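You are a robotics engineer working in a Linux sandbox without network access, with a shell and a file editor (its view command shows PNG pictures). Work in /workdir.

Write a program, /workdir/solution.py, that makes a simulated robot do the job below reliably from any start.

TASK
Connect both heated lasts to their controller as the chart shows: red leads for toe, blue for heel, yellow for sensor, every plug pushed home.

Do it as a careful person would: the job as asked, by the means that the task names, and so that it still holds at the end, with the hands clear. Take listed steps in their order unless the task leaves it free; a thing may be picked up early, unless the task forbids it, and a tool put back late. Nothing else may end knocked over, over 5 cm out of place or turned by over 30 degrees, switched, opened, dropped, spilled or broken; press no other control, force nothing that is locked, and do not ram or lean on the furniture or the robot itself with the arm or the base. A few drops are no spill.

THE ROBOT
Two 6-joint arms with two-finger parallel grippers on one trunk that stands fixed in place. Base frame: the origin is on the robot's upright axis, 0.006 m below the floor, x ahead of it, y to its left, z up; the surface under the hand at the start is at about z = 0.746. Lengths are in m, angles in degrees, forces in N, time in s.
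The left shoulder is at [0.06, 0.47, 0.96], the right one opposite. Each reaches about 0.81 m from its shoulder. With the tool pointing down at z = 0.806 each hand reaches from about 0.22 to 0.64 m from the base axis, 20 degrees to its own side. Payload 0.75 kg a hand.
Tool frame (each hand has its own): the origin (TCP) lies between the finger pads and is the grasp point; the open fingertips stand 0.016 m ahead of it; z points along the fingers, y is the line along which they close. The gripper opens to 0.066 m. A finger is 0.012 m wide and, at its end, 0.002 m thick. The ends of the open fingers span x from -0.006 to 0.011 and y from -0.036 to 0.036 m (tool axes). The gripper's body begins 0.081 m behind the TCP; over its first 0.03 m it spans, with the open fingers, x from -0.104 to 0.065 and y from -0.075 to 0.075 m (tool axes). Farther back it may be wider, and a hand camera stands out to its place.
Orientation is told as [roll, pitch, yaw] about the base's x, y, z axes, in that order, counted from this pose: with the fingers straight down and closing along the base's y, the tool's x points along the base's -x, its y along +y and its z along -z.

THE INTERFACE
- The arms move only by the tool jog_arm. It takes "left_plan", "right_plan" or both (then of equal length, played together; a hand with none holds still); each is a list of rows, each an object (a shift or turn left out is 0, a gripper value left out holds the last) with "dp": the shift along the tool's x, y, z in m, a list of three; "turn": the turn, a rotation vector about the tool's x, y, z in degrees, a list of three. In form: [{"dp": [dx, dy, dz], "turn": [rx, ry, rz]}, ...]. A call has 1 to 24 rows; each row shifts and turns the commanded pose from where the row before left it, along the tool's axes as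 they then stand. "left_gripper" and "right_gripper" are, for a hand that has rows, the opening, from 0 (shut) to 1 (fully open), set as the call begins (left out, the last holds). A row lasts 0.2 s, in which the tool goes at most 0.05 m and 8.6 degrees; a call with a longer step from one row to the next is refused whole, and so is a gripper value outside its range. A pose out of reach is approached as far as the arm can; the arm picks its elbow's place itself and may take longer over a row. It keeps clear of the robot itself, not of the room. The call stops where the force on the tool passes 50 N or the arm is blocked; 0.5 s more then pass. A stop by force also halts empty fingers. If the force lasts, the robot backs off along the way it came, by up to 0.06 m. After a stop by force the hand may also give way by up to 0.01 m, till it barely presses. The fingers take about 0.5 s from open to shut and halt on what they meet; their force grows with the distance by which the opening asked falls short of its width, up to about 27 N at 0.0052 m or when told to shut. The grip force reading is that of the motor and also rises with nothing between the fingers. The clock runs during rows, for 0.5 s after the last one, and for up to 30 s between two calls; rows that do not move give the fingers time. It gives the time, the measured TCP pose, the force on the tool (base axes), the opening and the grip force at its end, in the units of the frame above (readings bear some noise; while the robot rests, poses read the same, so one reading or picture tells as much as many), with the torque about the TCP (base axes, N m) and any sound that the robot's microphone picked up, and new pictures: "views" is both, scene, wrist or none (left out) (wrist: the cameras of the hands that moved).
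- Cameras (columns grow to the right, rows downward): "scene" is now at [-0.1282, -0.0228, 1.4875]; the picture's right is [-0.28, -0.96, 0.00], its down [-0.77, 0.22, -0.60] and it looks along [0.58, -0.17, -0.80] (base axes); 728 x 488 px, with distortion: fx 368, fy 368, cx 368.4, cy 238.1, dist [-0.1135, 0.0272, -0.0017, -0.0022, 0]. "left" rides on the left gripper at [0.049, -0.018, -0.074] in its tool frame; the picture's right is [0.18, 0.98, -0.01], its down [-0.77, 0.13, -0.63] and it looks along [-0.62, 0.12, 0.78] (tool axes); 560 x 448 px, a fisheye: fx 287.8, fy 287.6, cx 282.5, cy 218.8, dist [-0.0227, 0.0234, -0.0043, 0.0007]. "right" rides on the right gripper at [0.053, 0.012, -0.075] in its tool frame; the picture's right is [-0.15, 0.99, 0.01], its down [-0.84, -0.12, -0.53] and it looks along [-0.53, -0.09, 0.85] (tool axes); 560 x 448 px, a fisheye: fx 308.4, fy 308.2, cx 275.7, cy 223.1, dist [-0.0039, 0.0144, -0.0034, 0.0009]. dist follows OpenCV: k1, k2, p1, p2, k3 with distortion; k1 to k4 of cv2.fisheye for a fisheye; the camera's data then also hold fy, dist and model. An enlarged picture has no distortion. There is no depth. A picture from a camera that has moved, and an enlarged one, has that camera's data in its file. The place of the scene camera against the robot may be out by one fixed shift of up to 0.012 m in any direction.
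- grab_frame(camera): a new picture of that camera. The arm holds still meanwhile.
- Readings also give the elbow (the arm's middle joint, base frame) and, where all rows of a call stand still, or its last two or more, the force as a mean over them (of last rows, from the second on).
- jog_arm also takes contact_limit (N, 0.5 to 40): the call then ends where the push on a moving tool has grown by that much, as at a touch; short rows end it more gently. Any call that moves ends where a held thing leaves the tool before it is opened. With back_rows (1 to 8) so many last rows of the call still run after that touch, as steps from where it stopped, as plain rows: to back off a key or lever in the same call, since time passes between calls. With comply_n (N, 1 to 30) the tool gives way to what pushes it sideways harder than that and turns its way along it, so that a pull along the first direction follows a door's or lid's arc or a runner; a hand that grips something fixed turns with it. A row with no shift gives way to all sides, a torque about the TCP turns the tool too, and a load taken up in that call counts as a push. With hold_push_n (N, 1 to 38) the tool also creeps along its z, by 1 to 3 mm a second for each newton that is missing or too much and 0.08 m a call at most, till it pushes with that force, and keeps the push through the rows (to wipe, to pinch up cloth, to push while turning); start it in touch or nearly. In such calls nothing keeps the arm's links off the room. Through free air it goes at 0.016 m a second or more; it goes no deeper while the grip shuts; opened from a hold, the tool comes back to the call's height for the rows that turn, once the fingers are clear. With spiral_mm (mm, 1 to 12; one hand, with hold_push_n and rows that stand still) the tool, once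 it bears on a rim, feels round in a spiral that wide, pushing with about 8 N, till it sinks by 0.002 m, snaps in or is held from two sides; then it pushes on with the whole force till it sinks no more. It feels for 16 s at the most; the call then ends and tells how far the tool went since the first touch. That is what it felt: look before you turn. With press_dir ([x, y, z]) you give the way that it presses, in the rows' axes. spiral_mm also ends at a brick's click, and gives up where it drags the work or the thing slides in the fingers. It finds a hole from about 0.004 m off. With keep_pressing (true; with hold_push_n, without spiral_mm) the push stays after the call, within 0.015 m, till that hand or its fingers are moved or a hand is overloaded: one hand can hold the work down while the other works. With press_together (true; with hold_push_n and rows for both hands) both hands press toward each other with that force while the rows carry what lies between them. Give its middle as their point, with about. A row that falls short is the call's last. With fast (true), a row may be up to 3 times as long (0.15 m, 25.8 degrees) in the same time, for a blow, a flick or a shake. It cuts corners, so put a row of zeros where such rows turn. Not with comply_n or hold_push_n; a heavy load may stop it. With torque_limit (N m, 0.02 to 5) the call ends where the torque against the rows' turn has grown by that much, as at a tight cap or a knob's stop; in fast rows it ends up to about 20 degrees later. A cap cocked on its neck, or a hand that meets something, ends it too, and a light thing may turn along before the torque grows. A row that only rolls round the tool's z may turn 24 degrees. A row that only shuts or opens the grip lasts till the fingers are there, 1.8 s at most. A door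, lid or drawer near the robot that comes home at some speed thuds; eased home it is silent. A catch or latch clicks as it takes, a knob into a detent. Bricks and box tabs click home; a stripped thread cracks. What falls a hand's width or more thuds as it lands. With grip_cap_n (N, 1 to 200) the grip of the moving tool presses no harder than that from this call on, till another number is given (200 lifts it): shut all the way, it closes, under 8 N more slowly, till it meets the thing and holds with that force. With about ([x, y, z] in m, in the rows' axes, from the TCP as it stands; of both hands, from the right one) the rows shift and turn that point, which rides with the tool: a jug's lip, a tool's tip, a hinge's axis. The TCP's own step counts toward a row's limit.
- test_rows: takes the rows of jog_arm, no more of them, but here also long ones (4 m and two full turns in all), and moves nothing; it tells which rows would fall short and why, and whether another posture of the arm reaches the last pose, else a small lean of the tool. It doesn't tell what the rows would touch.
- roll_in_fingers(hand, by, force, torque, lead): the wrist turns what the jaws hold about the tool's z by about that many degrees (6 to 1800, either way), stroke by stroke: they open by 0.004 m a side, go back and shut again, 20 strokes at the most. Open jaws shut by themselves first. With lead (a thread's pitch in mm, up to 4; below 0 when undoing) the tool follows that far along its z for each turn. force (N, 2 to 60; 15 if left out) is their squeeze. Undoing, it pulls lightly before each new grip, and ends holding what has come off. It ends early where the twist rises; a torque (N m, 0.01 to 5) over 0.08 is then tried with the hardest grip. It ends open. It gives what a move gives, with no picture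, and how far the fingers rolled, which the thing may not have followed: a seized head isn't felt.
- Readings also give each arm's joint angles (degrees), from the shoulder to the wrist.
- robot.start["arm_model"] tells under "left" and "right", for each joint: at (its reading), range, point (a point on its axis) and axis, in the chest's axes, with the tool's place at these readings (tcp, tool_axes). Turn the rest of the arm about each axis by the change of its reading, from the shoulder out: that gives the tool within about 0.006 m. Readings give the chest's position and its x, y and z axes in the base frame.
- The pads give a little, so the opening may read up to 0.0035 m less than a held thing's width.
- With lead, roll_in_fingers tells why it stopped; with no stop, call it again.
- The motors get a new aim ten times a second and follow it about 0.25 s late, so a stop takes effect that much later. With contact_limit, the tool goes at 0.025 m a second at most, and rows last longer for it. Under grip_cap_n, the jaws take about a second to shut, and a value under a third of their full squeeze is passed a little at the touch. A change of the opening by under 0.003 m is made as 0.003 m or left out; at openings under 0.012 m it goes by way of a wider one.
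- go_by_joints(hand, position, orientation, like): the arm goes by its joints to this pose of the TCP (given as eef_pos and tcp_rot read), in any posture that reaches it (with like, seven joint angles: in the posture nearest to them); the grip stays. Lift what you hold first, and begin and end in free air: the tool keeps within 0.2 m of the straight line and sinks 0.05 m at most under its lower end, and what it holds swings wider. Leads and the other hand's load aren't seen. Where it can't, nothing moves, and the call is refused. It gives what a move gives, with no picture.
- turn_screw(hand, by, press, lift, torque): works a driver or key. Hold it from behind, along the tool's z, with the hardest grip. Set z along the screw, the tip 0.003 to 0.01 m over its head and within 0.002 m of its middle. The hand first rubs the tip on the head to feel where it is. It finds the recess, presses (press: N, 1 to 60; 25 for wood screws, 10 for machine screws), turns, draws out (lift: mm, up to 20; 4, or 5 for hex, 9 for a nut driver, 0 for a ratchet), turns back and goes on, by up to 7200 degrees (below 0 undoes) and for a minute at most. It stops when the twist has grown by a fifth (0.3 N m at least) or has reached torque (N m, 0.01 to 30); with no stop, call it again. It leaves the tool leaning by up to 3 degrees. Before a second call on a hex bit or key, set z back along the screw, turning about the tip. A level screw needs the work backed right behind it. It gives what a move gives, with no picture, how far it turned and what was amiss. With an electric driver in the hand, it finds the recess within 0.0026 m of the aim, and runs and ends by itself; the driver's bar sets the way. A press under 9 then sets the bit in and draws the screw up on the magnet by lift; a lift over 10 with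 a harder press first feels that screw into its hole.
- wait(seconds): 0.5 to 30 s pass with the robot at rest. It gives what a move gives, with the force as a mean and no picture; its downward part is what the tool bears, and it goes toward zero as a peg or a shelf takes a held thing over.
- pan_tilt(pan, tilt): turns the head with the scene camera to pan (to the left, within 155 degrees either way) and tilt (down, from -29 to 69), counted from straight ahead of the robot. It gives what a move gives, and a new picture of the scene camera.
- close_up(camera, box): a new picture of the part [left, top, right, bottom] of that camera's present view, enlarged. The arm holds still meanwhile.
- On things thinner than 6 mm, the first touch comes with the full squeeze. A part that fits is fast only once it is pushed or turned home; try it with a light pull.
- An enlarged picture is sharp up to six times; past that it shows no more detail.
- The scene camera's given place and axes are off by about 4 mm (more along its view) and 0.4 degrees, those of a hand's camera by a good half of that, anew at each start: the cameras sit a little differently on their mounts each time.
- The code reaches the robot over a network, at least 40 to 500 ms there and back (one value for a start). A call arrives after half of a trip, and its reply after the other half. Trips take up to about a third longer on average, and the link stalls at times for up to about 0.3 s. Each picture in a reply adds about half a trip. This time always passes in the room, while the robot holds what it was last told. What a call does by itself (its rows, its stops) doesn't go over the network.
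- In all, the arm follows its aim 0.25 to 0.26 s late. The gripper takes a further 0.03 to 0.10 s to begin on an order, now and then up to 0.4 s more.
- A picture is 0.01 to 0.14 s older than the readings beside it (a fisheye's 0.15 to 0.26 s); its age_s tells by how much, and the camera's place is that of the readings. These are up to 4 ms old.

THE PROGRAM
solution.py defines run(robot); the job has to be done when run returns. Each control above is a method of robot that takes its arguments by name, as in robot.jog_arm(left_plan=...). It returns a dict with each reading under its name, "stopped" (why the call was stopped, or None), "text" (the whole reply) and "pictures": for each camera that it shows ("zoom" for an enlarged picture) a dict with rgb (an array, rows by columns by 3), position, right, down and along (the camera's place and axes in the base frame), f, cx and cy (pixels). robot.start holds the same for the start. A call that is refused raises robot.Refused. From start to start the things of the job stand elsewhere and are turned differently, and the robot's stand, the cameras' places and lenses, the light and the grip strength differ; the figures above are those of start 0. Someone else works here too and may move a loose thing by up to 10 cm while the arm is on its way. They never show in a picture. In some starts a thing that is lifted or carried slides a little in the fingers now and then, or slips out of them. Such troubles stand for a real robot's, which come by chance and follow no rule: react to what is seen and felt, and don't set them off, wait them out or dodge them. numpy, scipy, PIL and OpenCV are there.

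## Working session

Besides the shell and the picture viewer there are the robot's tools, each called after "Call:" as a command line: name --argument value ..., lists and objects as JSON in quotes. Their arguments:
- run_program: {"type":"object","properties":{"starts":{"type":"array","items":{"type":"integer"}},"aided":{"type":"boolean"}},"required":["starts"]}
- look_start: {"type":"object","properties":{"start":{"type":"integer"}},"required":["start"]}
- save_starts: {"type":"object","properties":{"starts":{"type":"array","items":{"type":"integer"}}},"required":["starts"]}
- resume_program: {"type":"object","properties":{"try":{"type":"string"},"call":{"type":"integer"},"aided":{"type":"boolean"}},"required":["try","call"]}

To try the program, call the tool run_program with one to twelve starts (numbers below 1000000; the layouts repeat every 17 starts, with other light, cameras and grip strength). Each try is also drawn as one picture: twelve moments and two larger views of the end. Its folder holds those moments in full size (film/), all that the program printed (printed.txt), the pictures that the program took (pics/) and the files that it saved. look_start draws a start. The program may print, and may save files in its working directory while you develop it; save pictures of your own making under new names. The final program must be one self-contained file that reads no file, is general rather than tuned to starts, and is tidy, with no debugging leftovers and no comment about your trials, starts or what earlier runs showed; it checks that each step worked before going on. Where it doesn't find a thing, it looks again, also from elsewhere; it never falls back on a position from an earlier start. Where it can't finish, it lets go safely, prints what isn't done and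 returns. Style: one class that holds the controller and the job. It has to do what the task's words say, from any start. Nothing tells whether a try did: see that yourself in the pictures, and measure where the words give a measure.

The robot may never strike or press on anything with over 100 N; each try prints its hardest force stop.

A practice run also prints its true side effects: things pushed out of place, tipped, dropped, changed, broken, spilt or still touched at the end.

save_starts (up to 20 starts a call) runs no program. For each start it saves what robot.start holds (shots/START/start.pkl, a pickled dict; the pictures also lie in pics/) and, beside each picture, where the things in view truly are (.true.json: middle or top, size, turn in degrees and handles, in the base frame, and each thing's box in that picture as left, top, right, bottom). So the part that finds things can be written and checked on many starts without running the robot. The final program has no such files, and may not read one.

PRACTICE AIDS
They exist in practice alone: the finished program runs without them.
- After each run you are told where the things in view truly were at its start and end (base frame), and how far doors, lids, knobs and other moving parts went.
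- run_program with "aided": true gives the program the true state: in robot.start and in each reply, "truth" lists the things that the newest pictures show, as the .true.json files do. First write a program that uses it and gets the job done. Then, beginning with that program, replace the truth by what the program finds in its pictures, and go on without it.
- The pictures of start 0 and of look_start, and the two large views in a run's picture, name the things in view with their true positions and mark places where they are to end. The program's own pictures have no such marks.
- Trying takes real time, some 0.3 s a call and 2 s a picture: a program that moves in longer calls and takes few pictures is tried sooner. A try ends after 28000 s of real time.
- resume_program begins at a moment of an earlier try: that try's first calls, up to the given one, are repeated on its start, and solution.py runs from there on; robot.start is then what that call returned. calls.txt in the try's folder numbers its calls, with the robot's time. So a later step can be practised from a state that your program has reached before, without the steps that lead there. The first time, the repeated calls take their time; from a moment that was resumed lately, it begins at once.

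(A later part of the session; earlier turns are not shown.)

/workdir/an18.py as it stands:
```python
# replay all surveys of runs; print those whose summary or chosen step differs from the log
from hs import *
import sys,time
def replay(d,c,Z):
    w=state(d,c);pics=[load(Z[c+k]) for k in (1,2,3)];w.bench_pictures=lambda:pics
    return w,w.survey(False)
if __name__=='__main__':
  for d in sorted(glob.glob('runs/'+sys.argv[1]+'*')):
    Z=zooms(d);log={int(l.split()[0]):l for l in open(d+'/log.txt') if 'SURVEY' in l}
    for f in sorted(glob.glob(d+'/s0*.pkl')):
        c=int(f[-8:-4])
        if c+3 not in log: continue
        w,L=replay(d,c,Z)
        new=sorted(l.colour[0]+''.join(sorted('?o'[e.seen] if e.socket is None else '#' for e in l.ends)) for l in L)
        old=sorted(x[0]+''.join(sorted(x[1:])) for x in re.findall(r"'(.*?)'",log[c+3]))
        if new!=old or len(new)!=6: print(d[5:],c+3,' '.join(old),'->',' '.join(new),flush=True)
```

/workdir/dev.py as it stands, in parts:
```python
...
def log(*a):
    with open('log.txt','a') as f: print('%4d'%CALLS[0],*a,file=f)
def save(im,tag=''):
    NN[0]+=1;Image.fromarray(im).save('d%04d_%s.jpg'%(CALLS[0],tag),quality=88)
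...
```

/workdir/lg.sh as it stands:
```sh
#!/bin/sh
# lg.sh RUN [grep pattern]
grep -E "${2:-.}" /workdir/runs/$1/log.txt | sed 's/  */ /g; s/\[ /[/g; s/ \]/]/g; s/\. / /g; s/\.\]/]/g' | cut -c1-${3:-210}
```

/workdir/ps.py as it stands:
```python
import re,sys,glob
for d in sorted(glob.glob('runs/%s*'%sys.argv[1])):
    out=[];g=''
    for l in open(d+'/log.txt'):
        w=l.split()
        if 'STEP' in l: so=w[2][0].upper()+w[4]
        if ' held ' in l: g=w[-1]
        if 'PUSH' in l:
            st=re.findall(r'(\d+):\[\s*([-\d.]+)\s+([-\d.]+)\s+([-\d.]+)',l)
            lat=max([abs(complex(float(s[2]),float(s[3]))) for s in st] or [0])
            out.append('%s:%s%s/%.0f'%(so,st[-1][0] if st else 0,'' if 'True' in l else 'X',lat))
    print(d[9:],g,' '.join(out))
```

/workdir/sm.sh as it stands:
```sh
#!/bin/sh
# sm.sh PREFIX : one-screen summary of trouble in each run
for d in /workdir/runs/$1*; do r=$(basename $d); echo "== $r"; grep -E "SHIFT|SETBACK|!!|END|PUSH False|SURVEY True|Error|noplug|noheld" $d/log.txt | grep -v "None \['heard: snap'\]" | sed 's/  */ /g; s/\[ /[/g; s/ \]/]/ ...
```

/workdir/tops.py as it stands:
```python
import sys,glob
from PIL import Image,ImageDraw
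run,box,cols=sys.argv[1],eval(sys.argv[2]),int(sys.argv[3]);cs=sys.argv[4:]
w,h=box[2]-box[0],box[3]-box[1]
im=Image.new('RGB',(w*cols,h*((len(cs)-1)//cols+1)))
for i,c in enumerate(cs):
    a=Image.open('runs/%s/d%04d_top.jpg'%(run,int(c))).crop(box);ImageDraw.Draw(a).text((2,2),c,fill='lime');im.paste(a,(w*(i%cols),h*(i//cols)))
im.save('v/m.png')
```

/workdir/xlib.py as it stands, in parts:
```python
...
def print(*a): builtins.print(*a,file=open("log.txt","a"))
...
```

```bash
cd /workdir && cat > an19.py <<'E'
import glob,re,sys,numpy as np
num=lambda s:[float(x) for x in s.replace(',',' ').split()]
for d in sorted(glob.glob('runs/'+sys.argv[1]+'*')):
    out=[];n=0;m=0
    for l in open(d+'/log.txt'):
        t=l.split()
        if len(t)<2: continue
        if t[1]=='STEP': n=m=0
        b=re.findall(r'\[(.*?)\]',l)
        if t[1]=='held':
            sh,dp,dr=map(num,b[:3])
            if n and (np.linalg.norm(dp)>1.8 or abs(dr[1])>5): out.append('%s:held%.0fmm%.0fd'%(t[0],np.linalg.norm(dp),dr[1]))
            if max(sh)<0.6: out.append('%s:hs%.2f'%(t[0],max(sh)))
            n+=1
        if t[1]=='plug':
            sh,dp,dr=map(num,b[:3])
            if np.linalg.norm(dp)>(3 if m else 9): out.append('%s:plug%.0fmm'%(t[0],np.linalg.norm(dp)))
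            if max(sh)<0.6: out.append('%s:ps%.2f'%(t[0],max(sh)))
            m+=1
        if t[1]=='ring' and float(t[2])<0.2: out.append('%s:r%s'%(t[0],t[2]))
    print(d[5:],' '.join(out))
E
python an19.py '02[12]'
```

```text
021_start10 75:held2mm-4d 78:held2mm4d
021_start11 
021_start12 481:held2mm-3d
021_start13 51:r0.14
021_start14 
021_start15 52:held2mm-3d 134:held3mm-4d 375:held2mm-4d
021_start16 
021_start8 271:held2mm-3d
021_start9 54:r0.19 290:r0.14
022_start102 
022_start103 266:held2mm-4d
022_start104 
022_start105 193:plug7mm
022_start106 184:held2mm-4d 192:held2mm3d 347:held2mm-0d
022_start107 134:held2mm-7d
022_start108 237:held2mm-4d
022_start109 242:held2mm-4d
022_start110 
022_start111 
022_start112 149:held1mm-6d
022_start113 
```

Call:
run_program --starts '[114,115,116,117,118,120,122,123,124,125,126,129]'

```text
start 114: the program ran to its end; ended at 714 s after 390 calls; force stops 0; side effects: none; picture: runs/023_start114/film.png
truly, at the start (base frame, m): red lead middle [0.302, 0.151, 0.732]; red plug middle [0.389, 0.285, 0.738], turned -128.0 degrees; red plug middle [0.314, -0.005, 0.738], turned -101.0 degrees; blue lead middle [0.49, 0.132, 0.736]; blue plug middle [0.6, 0.264, 0.738], turned -168.0 degrees; blue plug middle [0.421, -0.022, 0.738], turned 180.0 degrees; yellow lead middle [0.517, 0.183, 0.734]; yellow plug middle [0.561, 0.351, 0.738], turned -153.0 degrees; yellow plug middle [0.502, 0.012, 0.738], turned -95.0 degrees; red lead middle [0.364, -0.295, 0.734]; red plug middle [0.42, -0.131, 0.738], turned -98.0 degrees; red plug middle [0.297, -0.452, 0.738], turned -132.0 degrees; blue lead middle [0.334, -0.214, 0.734]; blue plug middle [0.404, -0.055, 0.738], turned -118.0 degrees;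 blue plug middle [0.282, -0.38, 0.738], turned -122.0 degrees; yellow lead middle [0.444, -0.336, 0.734]
truly, at the end (base frame, m): red lead middle [0.502, 0.138, 0.761]; red plug middle [0.602, 0.206, 0.774], turned -26.0 degrees; red plug middle [0.554, 0.018, 0.774], turned 144.0 degrees; blue lead middle [0.49, 0.087, 0.755]; blue plug middle [0.591, 0.161, 0.774], turned -8.0 degrees; blue plug middle [0.543, -0.027, 0.774], turned 80.0 degrees; yellow lead middle [0.478, 0.043, 0.756]; yellow plug middle [0.581, 0.116, 0.774], turned -64.0 degrees; yellow plug middle [0.534, -0.072, 0.774], turned 76.0 degrees; red lead middle [0.416, -0.192, 0.76]; red plug middle [0.52, -0.116, 0.774], turned 8.0 degrees; red plug middle [0.47, -0.304, 0.774], turned -11.0 degrees; blue lead middle [0.404, -0.233, 0.762]; blue plug middle [0.508, -0.161, 0.774], turned 7.0 degrees; blue plug middle [0.458, -0.348, 0.774], turned 33.0 degrees; yellow lead middle [0.393, -0.281, 0.758]
All twelve plugs are home.

start 115: the program ran to its end; ended at 805 s after 405 calls; force stops 0; side effects: none; picture: runs/023_start115/film.png
truly, at the start (base frame, m): red lead middle [0.369, 0.243, 0.752]; red plug middle [0.337, 0.38, 0.756], turned -64.0 degrees; red plug middle [0.284, 0.104, 0.756], turned -128.0 degrees; blue lead middle [0.494, 0.338, 0.752]; blue plug middle [0.522, 0.495, 0.756], turned -128.0 degrees; blue plug middle [0.523, 0.173, 0.756], turned -157.0 degrees; yellow lead middle [0.421, 0.253, 0.752]; yellow plug middle [0.444, 0.428, 0.756], turned -176.0 degrees; yellow plug middle [0.421, 0.079, 0.756], turned -93.0 degrees; red lead middle [0.384, -0.127, 0.752]; red plug middle [0.455, 0.028, 0.756], turned -113.0 degrees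; red plug middle [0.334, -0.292, 0.756], turned -105.0 degrees; blue lead middle [0.391, -0.267, 0.752]; blue plug middle [0.441, -0.105, 0.756], turned -71.0 degrees; blue plug middle [0.408, -0.433, 0.756], turned -113.0 degrees; yellow lead middle [0.307, -0.175, 0.752]
truly, at the end (base frame, m): red lead middle [0.458, 0.235, 0.778]; red plug middle [0.547, 0.331, 0.793], turned -94.0 degrees; red plug middle [0.529, 0.139, 0.793], turned 172.0 degrees; blue lead middle [0.453, 0.196, 0.773]; blue plug middle [0.542, 0.284, 0.792], turned 20.0 degrees; blue plug middle [0.525, 0.092, 0.792], turned 166.0 degrees; yellow lead middle [0.448, 0.144, 0.776]; yellow plug middle [0.54, 0.236, 0.793], turned 63.0 degrees; yellow plug middle [0.522, 0.046, 0.793], turned 127.0 degrees; red lead middle [0.425, -0.087, 0.778]; red plug middle [0.516, -0.002, 0.793], turned 84.0 degrees; red plug middle [0.498, -0.192, 0.793], turned 160.0 degrees; blue lead middle [0.421, -0.137, 0.777]; blue plug middle [0.512, -0.048, 0.793], turned -90.0 degrees; blue plug middle [0.493, -0.239, 0.793], turned 141.0 degrees; yellow lead middle [0.416, -0.185, 0.781]
All twelve plugs are home.

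start 116: the program ran to its end; ended at 867 s after 393 calls; force stops 0; side effects: none; picture: runs/023_start116/film.png
truly, at the start (base frame, m): red lead middle [0.354, 0.195, 0.737]; red plug middle [0.404, 0.362, 0.741], turned -94.0 degrees; red plug middle [0.311, 0.026, 0.741], turned -128.0 degrees; blue lead middle [0.478, 0.16, 0.739]; blue plug middle [0.52, 0.32, 0.742], turned -123.0 degrees; blue plug middle [0.512, -0.005, 0.741], turned -126.0 degrees; yellow lead middle [0.468, 0.296, 0.737]; yellow plug middle [0.428, 0.466, 0.741], turned -35.0 degrees; yellow plug middle [0.513, 0.129, 0.741], turned -133.0 degrees; red lead middle [0.353, -0.192, 0.741]; red plug middle [0.302, -0.032, 0.741], turned -81.0 degrees; red plug middle [0.315, -0.349, 0.741], turned -130.0 degrees; blue lead middle [0.487, -0.25, 0.737]; blue plug middle [0.452, -0.083, 0.741], turned -49.0 degrees; blue plug middle [0.484, -0.424, 0.741], turned -110.0 degrees; yellow lead middle [0.362, -0.24, 0.737]
truly, at the end (base frame, m): red lead middle [0.457, 0.212, 0.766]; red plug middle [0.538, 0.311, 0.777], turned 88.0 degrees; red plug middle [0.541, 0.116, 0.776], turned 136.0 degrees; blue lead middle [0.46, 0.167, 0.761]; blue plug middle [0.538, 0.266, 0.776], turned -2.0 degrees; blue plug middle [0.541, 0.07, 0.776], turned 137.0 degrees; yellow lead middle [0.46, 0.124, 0.763]; yellow plug middle [0.541, 0.22, 0.777], turned 63.0 degrees; yellow plug middle [0.544, 0.025, 0.776], turned 156.0 degrees; red lead middle [0.462, -0.119, 0.765]; red plug middle [0.543, -0.021, 0.777], turned -127.0 degrees; red plug middle [0.544, -0.216, 0.776], turned 136.0 degrees; blue lead middle [0.464, -0.165, 0.761]; blue plug middle [0.543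, -0.067, 0.777], turned 50.0 degrees; blue plug middle [0.545, -0.262, 0.777], turned 127.0 degrees; yellow lead middle [0.465, -0.208, 0.762]
All twelve plugs are home.

start 117: the program ran to its end; ended at 1057 s after 487 calls; force stops 0; side effects: none; picture: runs/023_start117/film.png
truly, at the start (base frame, m): red lead middle [0.22, 0.041, 0.752]; red plug middle [0.204, 0.2, 0.757], turned -11.0 degrees; red plug middle [0.32, -0.087, 0.757], turned -42.0 degrees; blue lead middle [0.45, 0.169, 0.753]; blue plug middle [0.357, 0.311, 0.757], turned -42.0 degrees; blue plug middle [0.467, 0.003, 0.757], turned -94.0 degrees; yellow lead middle [0.414, -0.009, 0.753]; yellow plug middle [0.408, 0.167, 0.757], turned -17.0 degrees; yellow plug middle [0.477, -0.163, 0.757], turned -79.0 degrees; red lead middle [0.415, -0.292, 0.753]; red plug middle [0.352, -0.129, 0.757], turned -91.0 degrees; red plug middle [0.47, -0.454, 0.757], turned -68.0 degrees; blue lead middle [0.525, -0.355, 0.753]; blue plug middle [0.449, -0.202, 0.757], turned -39.0 degrees; blue plug middle [0.564, -0.525, 0.757], turned -86.0 degrees; yellow lead middle [0.357, -0.378, 0.753]
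truly, at the end (base frame, m): red lead middle [0.393, 0.081, 0.782]; red plug middle [0.45, 0.193, 0.795], turned 171.0 degrees; red plug middle [0.499, 0.009, 0.794], turned -130.0 degrees; blue lead middle [0.424, 0.038, 0.78]; blue plug middle [0.462, 0.146, 0.794], turned 7.0 degrees; blue plug middle [0.511, -0.038, 0.794], turned -69.0 degrees; yellow lead middle [0.418, -0.007, 0.778]; yellow plug middle [0.477, 0.101, 0.794], turned 30.0 degrees; yellow plug middle [0.525, -0.083, 0.794], turned -154.0 degrees; red lead middle [0.48, -0.241, 0.777]; red plug middle [0.535, -0.13, 0.794], turned 9.0 degrees; red plug middle [0.583, -0.314, 0.794], turned -75.0 degrees; blue lead middle [0.493, -0.289, 0.774]; blue plug middle [0.547, -0.176, 0.794], turned 37.0 degrees; blue plug middle [0.595, -0.361, 0.794], turned 106.0 degrees; yellow lead middle [0.504, -0.335, 0.778]
All twelve plugs are home.

start 118: the program ran to its end; ended at 809 s after 425 calls; force stops 0; side effects: none; picture: runs/023_start118/film.png
truly, at the start (base frame, m): red lead middle [0.427, 0.166, 0.739]; red plug middle [0.476, 0.318, 0.743], turned -104.0 degrees; red plug middle [0.469, 0.005, 0.743], turned -88.0 degrees; blue lead middle [0.505, 0.053, 0.739]; blue plug middle [0.514, 0.228, 0.743], turned -39.0 degrees; blue plug middle [0.485, -0.12, 0.743], turned -122.0 degrees; yellow lead middle [0.289, 0.112, 0.739]; yellow plug middle [0.354, 0.258, 0.743], turned -88.0 degrees; yellow plug middle [0.349, -0.018, 0.743], turned -73.0 degrees; red lead middle [0.359, -0.218, 0.74]; red plug middle [0.363, -0.059, 0.743], turned 175.0 degrees; red plug middle [0.423, -0.353, 0.743], turned 23.0 degrees; blue lead middle [0.483, -0.241, 0.739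]; blue plug middle [0.423, -0.087, 0.743], turned -32.0 degrees; blue plug middle [0.451, -0.403, 0.743], turned -146.0 degrees; yellow lead middle [0.351, -0.347, 0.741]
truly, at the end (base frame, m): red lead middle [0.461, 0.103, 0.763]; red plug middle [0.548, 0.195, 0.778], turned -24.0 degrees; red plug middle [0.534, -0.001, 0.778], turned 160.0 degrees; blue lead middle [0.457, 0.061, 0.764]; blue plug middle [0.545, 0.149, 0.778], turned 18.0 degrees; blue plug middle [0.53, -0.046, 0.777], turned 121.0 degrees; yellow lead middle [0.454, 0.009, 0.766]; yellow plug middle [0.544, 0.104, 0.778], turned -66.0 degrees; yellow plug middle [0.53, -0.091, 0.778], turned -157.0 degrees; red lead middle [0.457, -0.244, 0.762]; red plug middle [0.523, -0.137, 0.778], turned 13.0 degrees; red plug middle [0.509, -0.332, 0.778], turned 109.0 degrees; blue lead middle [0.438, -0.275, 0.755]; blue plug middle [0.521, -0.182, 0.779], turned -167.0 degrees; blue plug middle [0.506, -0.377, 0.778], turned 124.0 degrees; yellow lead middle [0.435, -0.326, 0.757]
All twelve plugs are home.

start 120: the program ran to its end; ended at 746 s after 411 calls; force stops 0; side effects: none; picture: runs/023_start120/film.png
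truly, at the start (base frame, m): red lead middle [0.288, 0.091, 0.749]; red plug middle [0.344, 0.238, 0.751], turned -94.0 degrees; red plug middle [0.334, -0.067, 0.751], turned -99.0 degrees; blue lead middle [0.296, 0.101, 0.748]; blue plug middle [0.22, 0.257, 0.751], turned -64.0 degrees; blue plug middle [0.356, -0.062, 0.751], turned -113.0 degrees; yellow lead middle [0.459, 0.197, 0.748]; yellow plug middle [0.412, 0.367, 0.751], turned -76.0 degrees; yellow plug middle [0.481, 0.03, 0.751], turned -106.0 degrees; red lead middle [0.447, -0.225, 0.748]; red plug middle [0.456, -0.052, 0.751], turned -76.0 degrees; red plug middle [0.441, -0.399, 0.751], turned -118.0 degrees; blue lead middle [0.508, -0.314, 0.748]; blue plug middle [0.495, -0.143, 0.751], turned -64.0 degrees; blue plug middle [0.562, -0.478, 0.751], turned -102.0 degrees; yellow lead middle [0.369, -0.346, 0.748]
truly, at the end (base frame, m): red lead middle [0.409, 0.151, 0.774]; red plug middle [0.469, 0.263, 0.786], turned 85.0 degrees; red plug middle [0.508, 0.069, 0.786], turned 148.0 degrees; blue lead middle [0.417, 0.106, 0.776]; blue plug middle [0.478, 0.219, 0.786], turned 66.0 degrees; blue plug middle [0.516, 0.026, 0.786], turned -83.0 degrees; yellow lead middle [0.427, 0.061, 0.771]; yellow plug middle [0.488, 0.176, 0.786], turned 55.0 degrees; yellow plug middle [0.527, -0.018, 0.786], turned 103.0 degrees; red lead middle [0.474, -0.173, 0.772]; red plug middle [0.534, -0.062, 0.786], turned 94.0 degrees; red plug middle [0.572, -0.256, 0.786], turned -95.0 degrees; blue lead middle [0.484, -0.218, 0.77]; blue plug middle [0.542, -0.106, 0.786], turned -79.0 degrees; blue plug middle [0.581, -0.299, 0.786], turned -81.0 degrees; yellow lead middle [0.491, -0.261,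 0.774]
All twelve plugs are home.

start 122: the program ran to its end; ended at 770 s after 401 calls; force stops 0; side effects: none; picture: runs/023_start122/film.png
truly, at the start (base frame, m): red lead middle [0.358, 0.098, 0.749]; red plug middle [0.403, 0.253, 0.752], turned -177.0 degrees; red plug middle [0.331, -0.068, 0.752], turned 1.0 degrees; blue lead middle [0.215, 0.142, 0.748]; blue plug middle [0.207, 0.313, 0.752], turned -93.0 degrees; blue plug middle [0.258, -0.023, 0.752], turned -118.0 degrees; yellow lead middle [0.378, 0.169, 0.749]; yellow plug middle [0.299, 0.324, 0.752], turned -159.0 degrees; yellow plug middle [0.394, 0.001, 0.752], turned -28.0 degrees; red lead middle [0.479, -0.358, 0.748]; red plug middle [0.478, -0.188, 0.752], turned -104.0 degrees; red plug middle [0.532, -0.517, 0.752], turned -96.0 degrees; blue lead middle [0.403, -0.255, 0.748]; blue plug middle [0.434, -0.097, 0.752], turned -86.0 degrees; blue plug middle [0.469, -0.406, 0.752], turned -82.0 degrees; yellow lead middle [0.383, -0.348, 0.748]
truly, at the end (base frame, m): red lead middle [0.359, 0.145, 0.772]; red plug middle [0.42, 0.254, 0.787], turned -18.0 degrees; red plug middle [0.45, 0.06, 0.787], turned -169.0 degrees; blue lead middle [0.361, 0.102, 0.775]; blue plug middle [0.427, 0.209, 0.788], turned 179.0 degrees; blue plug middle [0.456, 0.015, 0.787], turned -155.0 degrees; yellow lead middle [0.372, 0.062, 0.768]; yellow plug middle [0.436, 0.165, 0.787], turned -46.0 degrees; yellow plug middle [0.464, -0.029, 0.787], turned -102.0 degrees; red lead middle [0.406, -0.177, 0.768]; red plug middle [0.469, -0.074, 0.787], turned 5.0 degrees; red plug middle [0.497, -0.269, 0.787], turned -177.0 degrees; blue lead middle [0.412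, -0.225, 0.769]; blue plug middle [0.475, -0.119, 0.786], turned -83.0 degrees; blue plug middle [0.504, -0.314, 0.787], turned -81.0 degrees; yellow lead middle [0.419, -0.269, 0.768]
All twelve plugs are home.

start 123: the program ran to its end; ended at 868 s after 445 calls; force stops 0; side effects: none; picture: runs/023_start123/film.png
truly, at the start (base frame, m): red lead middle [0.36, 0.077, 0.734]; red plug middle [0.458, 0.202, 0.738], turned -102.0 degrees; red plug middle [0.375, -0.081, 0.738], turned -128.0 degrees; blue lead middle [0.479, 0.102, 0.734]; blue plug middle [0.545, 0.263, 0.738], turned -147.0 degrees; blue plug middle [0.437, -0.067, 0.738], turned -109.0 degrees; yellow lead middle [0.58, 0.008, 0.734]; yellow plug middle [0.574, 0.168, 0.738], turned -88.0 degrees; yellow plug middle [0.516, -0.156, 0.738], turned -39.0 degrees; red lead middle [0.407, -0.396, 0.734]; red plug middle [0.519, -0.302, 0.738], turned -134.0 degrees; red plug middle [0.401, -0.557, 0.738], turned -105.0 degrees; blue lead middle [0.355, -0.356, 0.736]; blue plug middle [0.486, -0.253, 0.738], turned -171.0 degrees; blue plug middle [0.299, -0.511, 0.738], turned -159.0 degrees; yellow lead middle [0.353, -0.409, 0.734]
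truly, at the end (base frame, m): red lead middle [0.526, 0.035, 0.765]; red plug middle [0.626, 0.111, 0.776], turned -35.0 degrees; red plug middle [0.591, -0.075, 0.775], turned -105.0 degrees; blue lead middle [0.518, -0.013, 0.762]; blue plug middle [0.617, 0.064, 0.776], turned 3.0 degrees; blue plug middle [0.582, -0.122, 0.776], turned -129.0 degrees; yellow lead middle [0.508, -0.06, 0.763]; yellow plug middle [0.61, 0.017, 0.776], turned 79.0 degrees; yellow plug middle [0.575, -0.17, 0.776], turned -170.0 degrees; red lead middle [0.466, -0.294, 0.754]; red plug middle [0.563, -0.216, 0.775], turned -14.0 degrees; red plug middle [0.527, -0.403, 0.775], turned 155.0 degrees; blue lead middle [0.456, -0.345, 0.757]; blue plug middle [0.554, -0.263, 0.776], turned 45.0 degrees; blue plug middle [0.518, -0.45, 0.776], turned 135.0 degrees; yellow lead middle [0.448, -0.386, 0.758]
All twelve plugs are home.

start 124: the program ran to its end; ended at 908 s after 473 calls; force stops 0; side effects: none; picture: runs/023_start124/film.png
truly, at the start (base frame, m): red lead middle [0.439, 0.08, 0.74]; red plug middle [0.467, 0.251, 0.742], turned -167.0 degrees; red plug middle [0.44, -0.092, 0.742], turned -4.0 degrees; blue lead middle [0.394, 0.213, 0.74]; blue plug middle [0.256, 0.307, 0.742], turned -12.0 degrees; blue plug middle [0.481, 0.067, 0.742], turned -72.0 degrees; yellow lead middle [0.506, 0.078, 0.738]; yellow plug middle [0.495, 0.253, 0.742], turned -14.0 degrees; yellow plug middle [0.522, -0.088, 0.742], turned -146.0 degrees; red lead middle [0.539, -0.294, 0.738]; red plug middle [0.522, -0.121, 0.742], turned -62.0 degrees; red plug middle [0.571, -0.465, 0.742], turned 143.0 degrees; blue lead middle [0.407, -0.223,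 0.738]; blue plug middle [0.342, -0.062, 0.742], turned -15.0 degrees; blue plug middle [0.498, -0.369, 0.742], turned -79.0 degrees; yellow lead middle [0.488, -0.301, 0.739]
truly, at the end (base frame, m): red lead middle [0.438, 0.111, 0.758]; red plug middle [0.495, 0.226, 0.776], turned -80.0 degrees; red plug middle [0.528, 0.033, 0.777], turned 127.0 degrees; blue lead middle [0.453, 0.077, 0.76]; blue plug middle [0.503, 0.181, 0.777], turned -48.0 degrees; blue plug middle [0.535, -0.011, 0.777], turned 99.0 degrees; yellow lead middle [0.45, 0.035, 0.762]; yellow plug middle [0.512, 0.137, 0.777], turned 38.0 degrees; yellow plug middle [0.545, -0.056, 0.777], turned -159.0 degrees; red lead middle [0.485, -0.211, 0.764]; red plug middle [0.55, -0.102, 0.778], turned 178.0 degrees; red plug middle [0.581, -0.295, 0.777], turned -133.0 degrees; blue lead middle [0.492, -0.254, 0.766]; blue plug middle [0.556, -0.147, 0.777], turned 20.0 degrees; blue plug middle [0.588, -0.34, 0.777], turned -80.0 degrees; yellow lead middle [0.501, -0.3, 0.761]
All twelve plugs are home.

start 125: the program ran to its end; ended at 756 s after 407 calls; force stops 0; side effects: none; picture: runs/023_start125/film.png
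truly, at the start (base frame, m): red lead middle [0.426, 0.153, 0.743]; red plug middle [0.377, 0.314, 0.744], turned -93.0 degrees; red plug middle [0.376, 0.021, 0.745], turned -149.0 degrees; blue lead middle [0.427, 0.152, 0.741]; blue plug middle [0.463, 0.321, 0.744], turned -76.0 degrees; blue plug middle [0.401, -0.019, 0.745], turned -102.0 degrees; yellow lead middle [0.488, 0.093, 0.741]; yellow plug middle [0.458, 0.264, 0.744], turned 131.0 degrees; yellow plug middle [0.469, -0.077, 0.744], turned -137.0 degrees; red lead middle [0.355, -0.237, 0.741]; red plug middle [0.413, -0.079, 0.744], turned -93.0 degrees; red plug middle [0.381, -0.397, 0.744], turned -99.0 degrees; blue lead middle [0.446, -0.33, 0.741]; blue plug middle [0.437, -0.161, 0.745], turned -54.0 degrees; blue plug middle [0.421, -0.502, 0.744], turned -167.0 degrees; yellow lead middle [0.327, -0.355, 0.741]
truly, at the end (base frame, m): red lead middle [0.456, 0.127, 0.771]; red plug middle [0.554, 0.21, 0.78], turned -100.0 degrees; red plug middle [0.519, 0.019, 0.78], turned -100.0 degrees; blue lead middle [0.449, 0.082, 0.763]; blue plug middle [0.545, 0.165, 0.78], turned -61.0 degrees; blue plug middle [0.51, -0.027, 0.78], turned 85.0 degrees; yellow lead middle [0.447, 0.02, 0.769]; yellow plug middle [0.539, 0.119, 0.78], turned 41.0 degrees; yellow plug middle [0.504, -0.072, 0.78], turned -110.0 degrees; red lead middle [0.396, -0.2, 0.765]; red plug middle [0.493, -0.118, 0.781], turned -147.0 degrees; red plug middle [0.458, -0.308, 0.78], turned 126.0 degrees; blue lead middle [0.389, -0.246, 0.762]; blue plug middle [0.485, -0.163, 0.78], turned -30.0 degrees; blue plug middle [0.45, -0.354, 0.78], turned 110.0 degrees; yellow lead middle [0.379, -0.289, 0.768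]
All twelve plugs are home.

start 126: the program ran to its end; ended at 1101 s after 516 calls; force stops 0; side effects: none; picture: runs/023_start126/film.png
truly, at the start (base frame, m): red lead middle [0.228, 0.239, 0.742]; red plug middle [0.246, 0.408, 0.746], turned -87.0 degrees; red plug middle [0.189, 0.071, 0.746], turned -144.0 degrees; blue lead middle [0.415, 0.368, 0.743]; blue plug middle [0.406, 0.527, 0.746], turned -10.0 degrees; blue plug middle [0.384, 0.201, 0.746], turned -108.0 degrees; yellow lead middle [0.397, 0.231, 0.742]; yellow plug middle [0.358, 0.401, 0.746], turned -26.0 degrees; yellow plug middle [0.398, 0.056, 0.746], turned -112.0 degrees; red lead middle [0.372, -0.07, 0.743]; red plug middle [0.331, 0.097, 0.746], turned -111.0 degrees; red plug middle [0.414, -0.232, 0.746], turned -98.0 degrees; blue lead middle [0.308, -0.072, 0.742]; blue plug middle [0.265, 0.097, 0.746], turned -58.0 degrees; blue plug middle [0.354, -0.24, 0.746], turned -93.0 degrees; yellow lead middle [0.297, -0.185, 0.742]
truly, at the end (base frame, m): red lead middle [0.358, 0.286, 0.764]; red plug middle [0.431, 0.384, 0.781], turned 27.0 degrees; red plug middle [0.44, 0.186, 0.78], turned -158.0 degrees; blue lead middle [0.362, 0.236, 0.763]; blue plug middle [0.432, 0.34, 0.781], turned 147.0 degrees; blue plug middle [0.441, 0.142, 0.781], turned -156.0 degrees; yellow lead middle [0.36, 0.194, 0.764]; yellow plug middle [0.436, 0.295, 0.781], turned 76.0 degrees; yellow plug middle [0.445, 0.098, 0.78], turned 142.0 degrees; red lead middle [0.371, -0.051, 0.761]; red plug middle [0.445, 0.053, 0.78], turned -2.0 degrees; red plug middle [0.453, -0.145, 0.781], turned 81.0 degrees; blue lead middle [0.371, -0.094, 0.766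]; blue plug middle [0.447, 0.009, 0.78], turned 2.0 degrees; blue plug middle [0.454, -0.189, 0.781], turned 178.0 degrees; yellow lead middle [0.372, -0.138, 0.768]
All twelve plugs are home.

start 129: the program ran to its end; ended at 821 s after 435 calls; force stops 0; side effects: none; picture: runs/023_start129/film.png
truly, at the start (base frame, m): red lead middle [0.31, 0.188, 0.748]; red plug middle [0.249, 0.352, 0.752], turned -49.0 degrees; red plug middle [0.39, 0.033, 0.752], turned -87.0 degrees; blue lead middle [0.332, 0.297, 0.748]; blue plug middle [0.311, 0.469, 0.752], turned -83.0 degrees; blue plug middle [0.359, 0.124, 0.752], turned -67.0 degrees; yellow lead middle [0.423, 0.309, 0.749]; yellow plug middle [0.354, 0.464, 0.752], turned 91.0 degrees; yellow plug middle [0.47, 0.138, 0.752], turned -100.0 degrees; red lead middle [0.497, -0.216, 0.75]; red plug middle [0.521, -0.045, 0.752], turned -107.0 degrees; red plug middle [0.515, -0.389, 0.752], turned -79.0 degrees; blue lead middle [0.497, -0.209, 0.749]; blue plug middle [0.486, -0.038, 0.752], turned -83.0 degrees; blue plug middle [0.55, -0.361, 0.752], turned -38.0 degrees; yellow lead middle [0.322, -0.243, 0.748]
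truly, at the end (base frame, m): red lead middle [0.413, 0.231, 0.774]; red plug middle [0.484, 0.336, 0.789], turned -50.0 degrees; red plug middle [0.507, 0.147, 0.789], turned 155.0 degrees; blue lead middle [0.418, 0.186, 0.777]; blue plug middle [0.49, 0.289, 0.789], turned 55.0 degrees; blue plug middle [0.513, 0.1, 0.789], turned -167.0 degrees; yellow lead middle [0.427, 0.144, 0.774]; yellow plug middle [0.497, 0.242, 0.789], turned 36.0 degrees; yellow plug middle [0.52, 0.053, 0.789], turned -177.0 degrees; red lead middle [0.454, -0.1, 0.772]; red plug middle [0.524, 0.005, 0.789], turned -16.0 degrees; red plug middle [0.547, -0.185, 0.789], turned -110.0 degrees; blue lead middle [0.464, -0.154, 0.77]; blue plug middle [0.53, -0.042, 0.789], turned -7.0 degrees; blue plug middle [0.552, -0.232, 0.789], turned 146.0 degrees; yellow lead middle [0.465, -0.197, 0.776]
All twelve plugs are home.
```

```bash
cd /workdir; cp core.py v/core_v23.py; ./sm.sh 023 120 | grep -vE "SHIFT-shift|PUSH False|==" | sed 's/; the commanded.*//; s/grasp.*SHIFT//; s/missing \[\] //' ; python ps.py 023 | tr ' ' '\n' | grep -E "start|X|:2[5-9]|:3" | tr '\n' ' '; echo; python an19.py 023 | sed 's/023_//' | tr '\n' ';'
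```

```text
 390 END 12 steps 13 t=779
 405 END 12 steps 12 t=793
 393 END 12 steps 13 t=845
 228 STEP right blue 4 cost 7.1 at [-79.6 94.6 -34.3] [-39.2] -drag [-160 174.6 -34.3] [-45.8]
 244 STEP left blue 4 cost 6.5 at [-115.7 201.1 -34.3] [-96.4] -drag [-90 281.1 -34.3] [-83.4]
 487 END 12 steps 17 t=1033
 425 END 12 steps 14 t=935
 411 END 12 steps 13 t=780
 236 STEP left yellow 5 cost 7.1 at [-87.7 65.9 -32.3] [-61.5] -drag [-160 105.9 -32.3] [-58.3]
 401 END 12 steps 13 t=827
 235 !! jog_arm stopped in row 4 (right hand): the arm was blocked
 445 END 12 steps 15 t=893
 141 SETBACK the plug lies out of reach
 148 SETBACK the plug lies out of reach
 181 SETBACK the plug lies out of reach
 215 SETBACK the plug lies out of reach
 319 noplug [0.3, 0.24, 0.16, 0.22, 0.31]
 319 SETBACK the plug is not where it was
 473 END 12 steps 19 t=1017
 142 STEP right blue 10 cost 4.4 at [-85.5 -276.5 -33] [-56.2] -drag [-90 -196.5 -33] [-70.8]
 407 END 12 steps 14 t=825
 164 STEP left yellow 2 cost 0.7 at [-16 219.6 0] [0] -press 
 394 STEP right yellow 11 cost 0.7 at [-16.8 -308.3 0] [0] -press 
 453 STEP left red 3 cost 4.2 at [-208.2 137.5 -31.8] [-135.7] -drag [-125 257.5 -31.8] [-126.8
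 516 END 12 steps 18 t=1068
 152 SETBACK the plug lies out of reach
 435 END 12 steps 15 t=860
start114 R11:28/4 start115 R8:6X/2 R8:6X/3 start116 start117 L2:6X/2 L2:6X/4 L2:6X/3 start118 R7:6X/1 start120 L5:6X/1 L0:25/1 start122 L1:25/2 start123 R2:25/2 R3:6X/2 start124 R11:6X/1 R5:6X/7 start125 start126 L2:32X/9 R8:6X/4 R11:32X/8 L3:6X/3 L3:6X/2 start129 R8:6X/2 
start114 96:plug9mm;start115 337:held2mm-4d 345:held2mm4d;start116 ;start117 265:plug16mm;start118 408:held3mm-4d;start120 95:plug10mm 123:plug9mm 328:plug10mm 356:plug9mm;start122 ;start123 196:plug6mm;start124 ;start125 222:held1mm6d 278:held2mm-4d;start126 481:held2mm-3d 492:held3mm-5d 500:held3mm6d;start129 47:held0mm-7d;
```

```bash
cd /workdir && ./lg.sh 023_start124 "STEP|SETB| plug \[0" 140 | grep -v ring | awk '($1>=138 && $1<=152)||($1>=178&&$1<=188)||($1>=210&&$1<=225)||($1>=312&&$1<=330)' | sed 's/\[-*0 -*0 /[/g; s/ -32.5//g; s/STEP //' | cut -c1-125; python - <<'E'
from PIL import Image
import glob
d='runs/023_start124/'
im=Image.new('RGB',(1140,380))
im.paste(Image.open(glob.glob(d+'d013[89]_top.jpg')[0]).crop((250,130,630,510)),(0,0))
for i,f in enumerate(['d0141_plug','d0319_noplug']): im.paste(Image.open(d+f+'.jpg').resize((380,380)),(380*(i+1),0))
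im.save('v/m.png')
E
```

```text
 139 left blue 4 cost 4.9 at [-39.6 165.3 -32.6] [-99.7] grasp [15 22 -0] z15 SHIFT-shift [-200 125.3 -32.6] [-124.4]
 141 plug [0.87] [-0.8 0.7 -0.5] [-3.9 11.7 10]
 141 SETBACK the plug lies out of reach
 146 left blue 4 cost 4.9 at [-39.7 165.3 -32.6] [-99.7] grasp [15 22 -0] z15 SHIFT-shift [-200 125.3 -32.6] [-123.9]
 148 plug [0.9] [-0.7 0.9 -0.6] [-3.9 11.9 9.9]
 148 SETBACK the plug lies out of reach
 179 left blue 4 cost 5.0 at [-39.7 165.3 -32.6] [-99.7] grasp [15 22 -0] z15 SHIFT-shift [-200 125.3 -32.6] [-123.9]
 181 plug [0.88] [-0.9 0.8 -0.5] [-4.2 11.7 9.9]
 181 SETBACK the plug lies out of reach
 186 right red 6 cost 0.3 at [-54.8 -25.8 -32.6] [21.6] grasp [-25 0 -0] z12 
 188 plug [0.94] [-1.2 0.3 -1.8] [2 1.5 0.2]
 212 right yellow 5 cost 2.7 at [-39.3 -1.5 -32.6] [-57.9] grasp [-35 10 -0] z12 
 215 plug [0.94] [-1.9 -0.1 -0.8] [1.2 2 -4.8]
 215 SETBACK the plug lies out of reach
 221 right yellow 5 cost 5.2 at [-39.3 -1.5 -32.6] [-58] grasp [-30 22 -0] z15 SHIFT-shift [-160 -1.5 -32.6] [-83]
 223 plug [0.91] [-1.5 -0.4 -0.8] [-0.7 1.8 -4.6]
 225 plug [0.9] [0.1 0.2 -0.2] [0.7 -0.1 -0.4]
 315 left yellow 2 cost 2.0 at [-68 304 -32.6] [62.6] grasp [-40 0 -0] z11 
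 317 plug [0.65, 0.29, 0.29, 0.65, 0.49] [0.9 -0.4 -0.7] [-0.8 1.5 1]
 319 SETBACK the plug is not where it was
 324 right blue 7 cost 0.2 at [-212.5 49.8 -32.6] [101.6] grasp [-35 0 -0] z11 
 327 plug [0.73, 0.75] [1.2 0.6 -0.7] [-0.8 0.4 0.5]
 329 plug [0.88] [-0.6 0.5 0.5] [1.9 -0.1 0.7]
```

View /workdir/v/m.png

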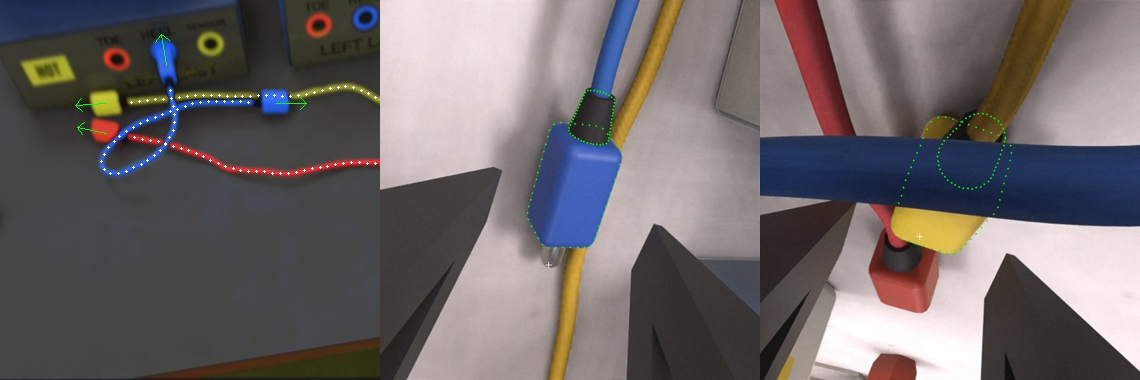

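```bash
cd /workdir && ./lg.sh 023_start126 "PUSH|press|ring" 300 | awk '($1>=138 && $1<=175)||($1>=372&&$1<=405)'; ./lg.sh 023_start114 "PUSH" 300 | grep "28:"; ./lg.sh 023_start123 "PUSH|!!" 300 | awk '$1>=234 && $1<=238' | cut -c1-250
```

```text
 140 ring 0.59 [-0 0.1 0.8] plug [-57.1 -7.1 -0.2] [-0.2 -0.2 0]
 143 ring 0.41 [-0 -0.1 -0.3] plug [-39 -0.7 0] [-0.4 -0.1 0.2]
 157 PUSH False [1.9 0.2 -0.2] 6:[5.9 0.1 0.6] 11:[7.8 0.3 1.5] 15:[9.5 0 2.4] 19:[18.2 -0.2 7.9] 23:[20.5 -0.4 8.6] 25:[20.7 -0.1 8.4] 25:[20.8 -0.8 8.3] 28:[20.9 -0.6 7.5] 28:[20.9 -0.4 8.9] 32:[20.8 -0.8 8.2] end [20.1 0.1 8.8]
 164 STEP left yellow 2 cost 0.7 at [-16 219.6 0] [0 0 0] grasp [-40 0 -0] z11 SHIFT-press 
 172 PUSH True [-3.5 0.1 5.2] 6:[-1.8 0 5.1] end [-1.9 0.3 5.2]
 373 ring 0.39 [-0 0 0.2] plug [-39.4 -1.4 -0.7] [-0.2 0.4 0.2]
 387 PUSH False [2.6 -0 0.5] 6:[5.6 -0.1 1.1] 11:[7.6 -0.2 1.7] 15:[9.6 -0.5 2] 19:[16.6 -0.2 6.8] 23:[18.8 -0.3 7.8] 25:[19.2 -0.2 7.6] 25:[19.1 -0.7 7.4] 28:[19.3 -0.3 7] 28:[19.1 -0.5 8.2] 32:[19.1 -0.2 7.8] end [18.8 -0.2 7.8]
 394 STEP right yellow 11 cost 0.7 at [-16.8 -308.3 0] [0 0 0] grasp [-40 0 -0] z11 SHIFT-press 
 402 PUSH True [-3.3 -0.4 1.6] 6:[-0.4 -0.6 1.1] end [-0.5 -0.6 1.1]
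 247 PUSH True [2.4 -0.2 -0.2] 6:[5.9 -0.2 0.3] 11:[9 -0.7 0.5] 15:[10.8 -0.9 1.4] 19:[11.6 -1.1 1.9] 23:[11.8 -1.2 2.1] 25:[14.7 -0.5 3.7] 25:[15.5 -1.8 3.2] 28:[18.8 -1.1 3.3] end [18.4 0.3 3]
 235 !! jog_arm stopped in row 4 (right hand): the arm was blocked; the commanded pose is now the measured one ['heard: snap', 'stopped in row 4 (right hand): the arm was blocked; the commanded pose is now the measured one']
 236 PUSH True [1.9 0.1 0.4] 6:[5.7 0.2 0.8] 11:[7.8 0.4 0.4] 15:[8.7 0.6 0.7] 19:[8.7 0.7 0.6] 23:[8.7 0.7 0.6] 25:[10.8 0.5 0.4] 25:[12.2 -1.2 1.3] end [12.2 -1.2 1.3]
```

```bash
cd /workdir && ls && cat b.sh && wc -l vis.py lead.py arm.py job.py dev.py
```

```text
an0.py
an1.py
an10.py
an11.py
an12.py
an13.py
an14.py
an15.py
an16.py
an17.py
an18.py
an19.py
an2.py
an3.py
an4.py
an5.py
an6.py
an7.py
an8.py
an9.py
arm.py
b.sh
core.py
dat.py
dev.py
dl.py
dv.py
ed.py
exp.py
exp2.py
hs.py
job.py
kin.py
lay.pkl
lead.py
lg.sh
mo.sh
mont.py
pics
plot.py
ps.py
res.py
runs
shots
sm.sh
solution.py
start0
tops.py
v
vis.py
xlib.py
#!/bin/sh
cd /workdir
cat vis.py lead.py arm.py job.py > core.py
if [ "$1" = final ]; then cp core.py solution.py; else cat core.py dev.py $1 > solution.py; fi
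python -c "import ast;ast.parse(open('solution.py').read())"
  466 vis.py
  179 lead.py
  132 arm.py
  803 job.py
  123 dev.py
 1703 total
```

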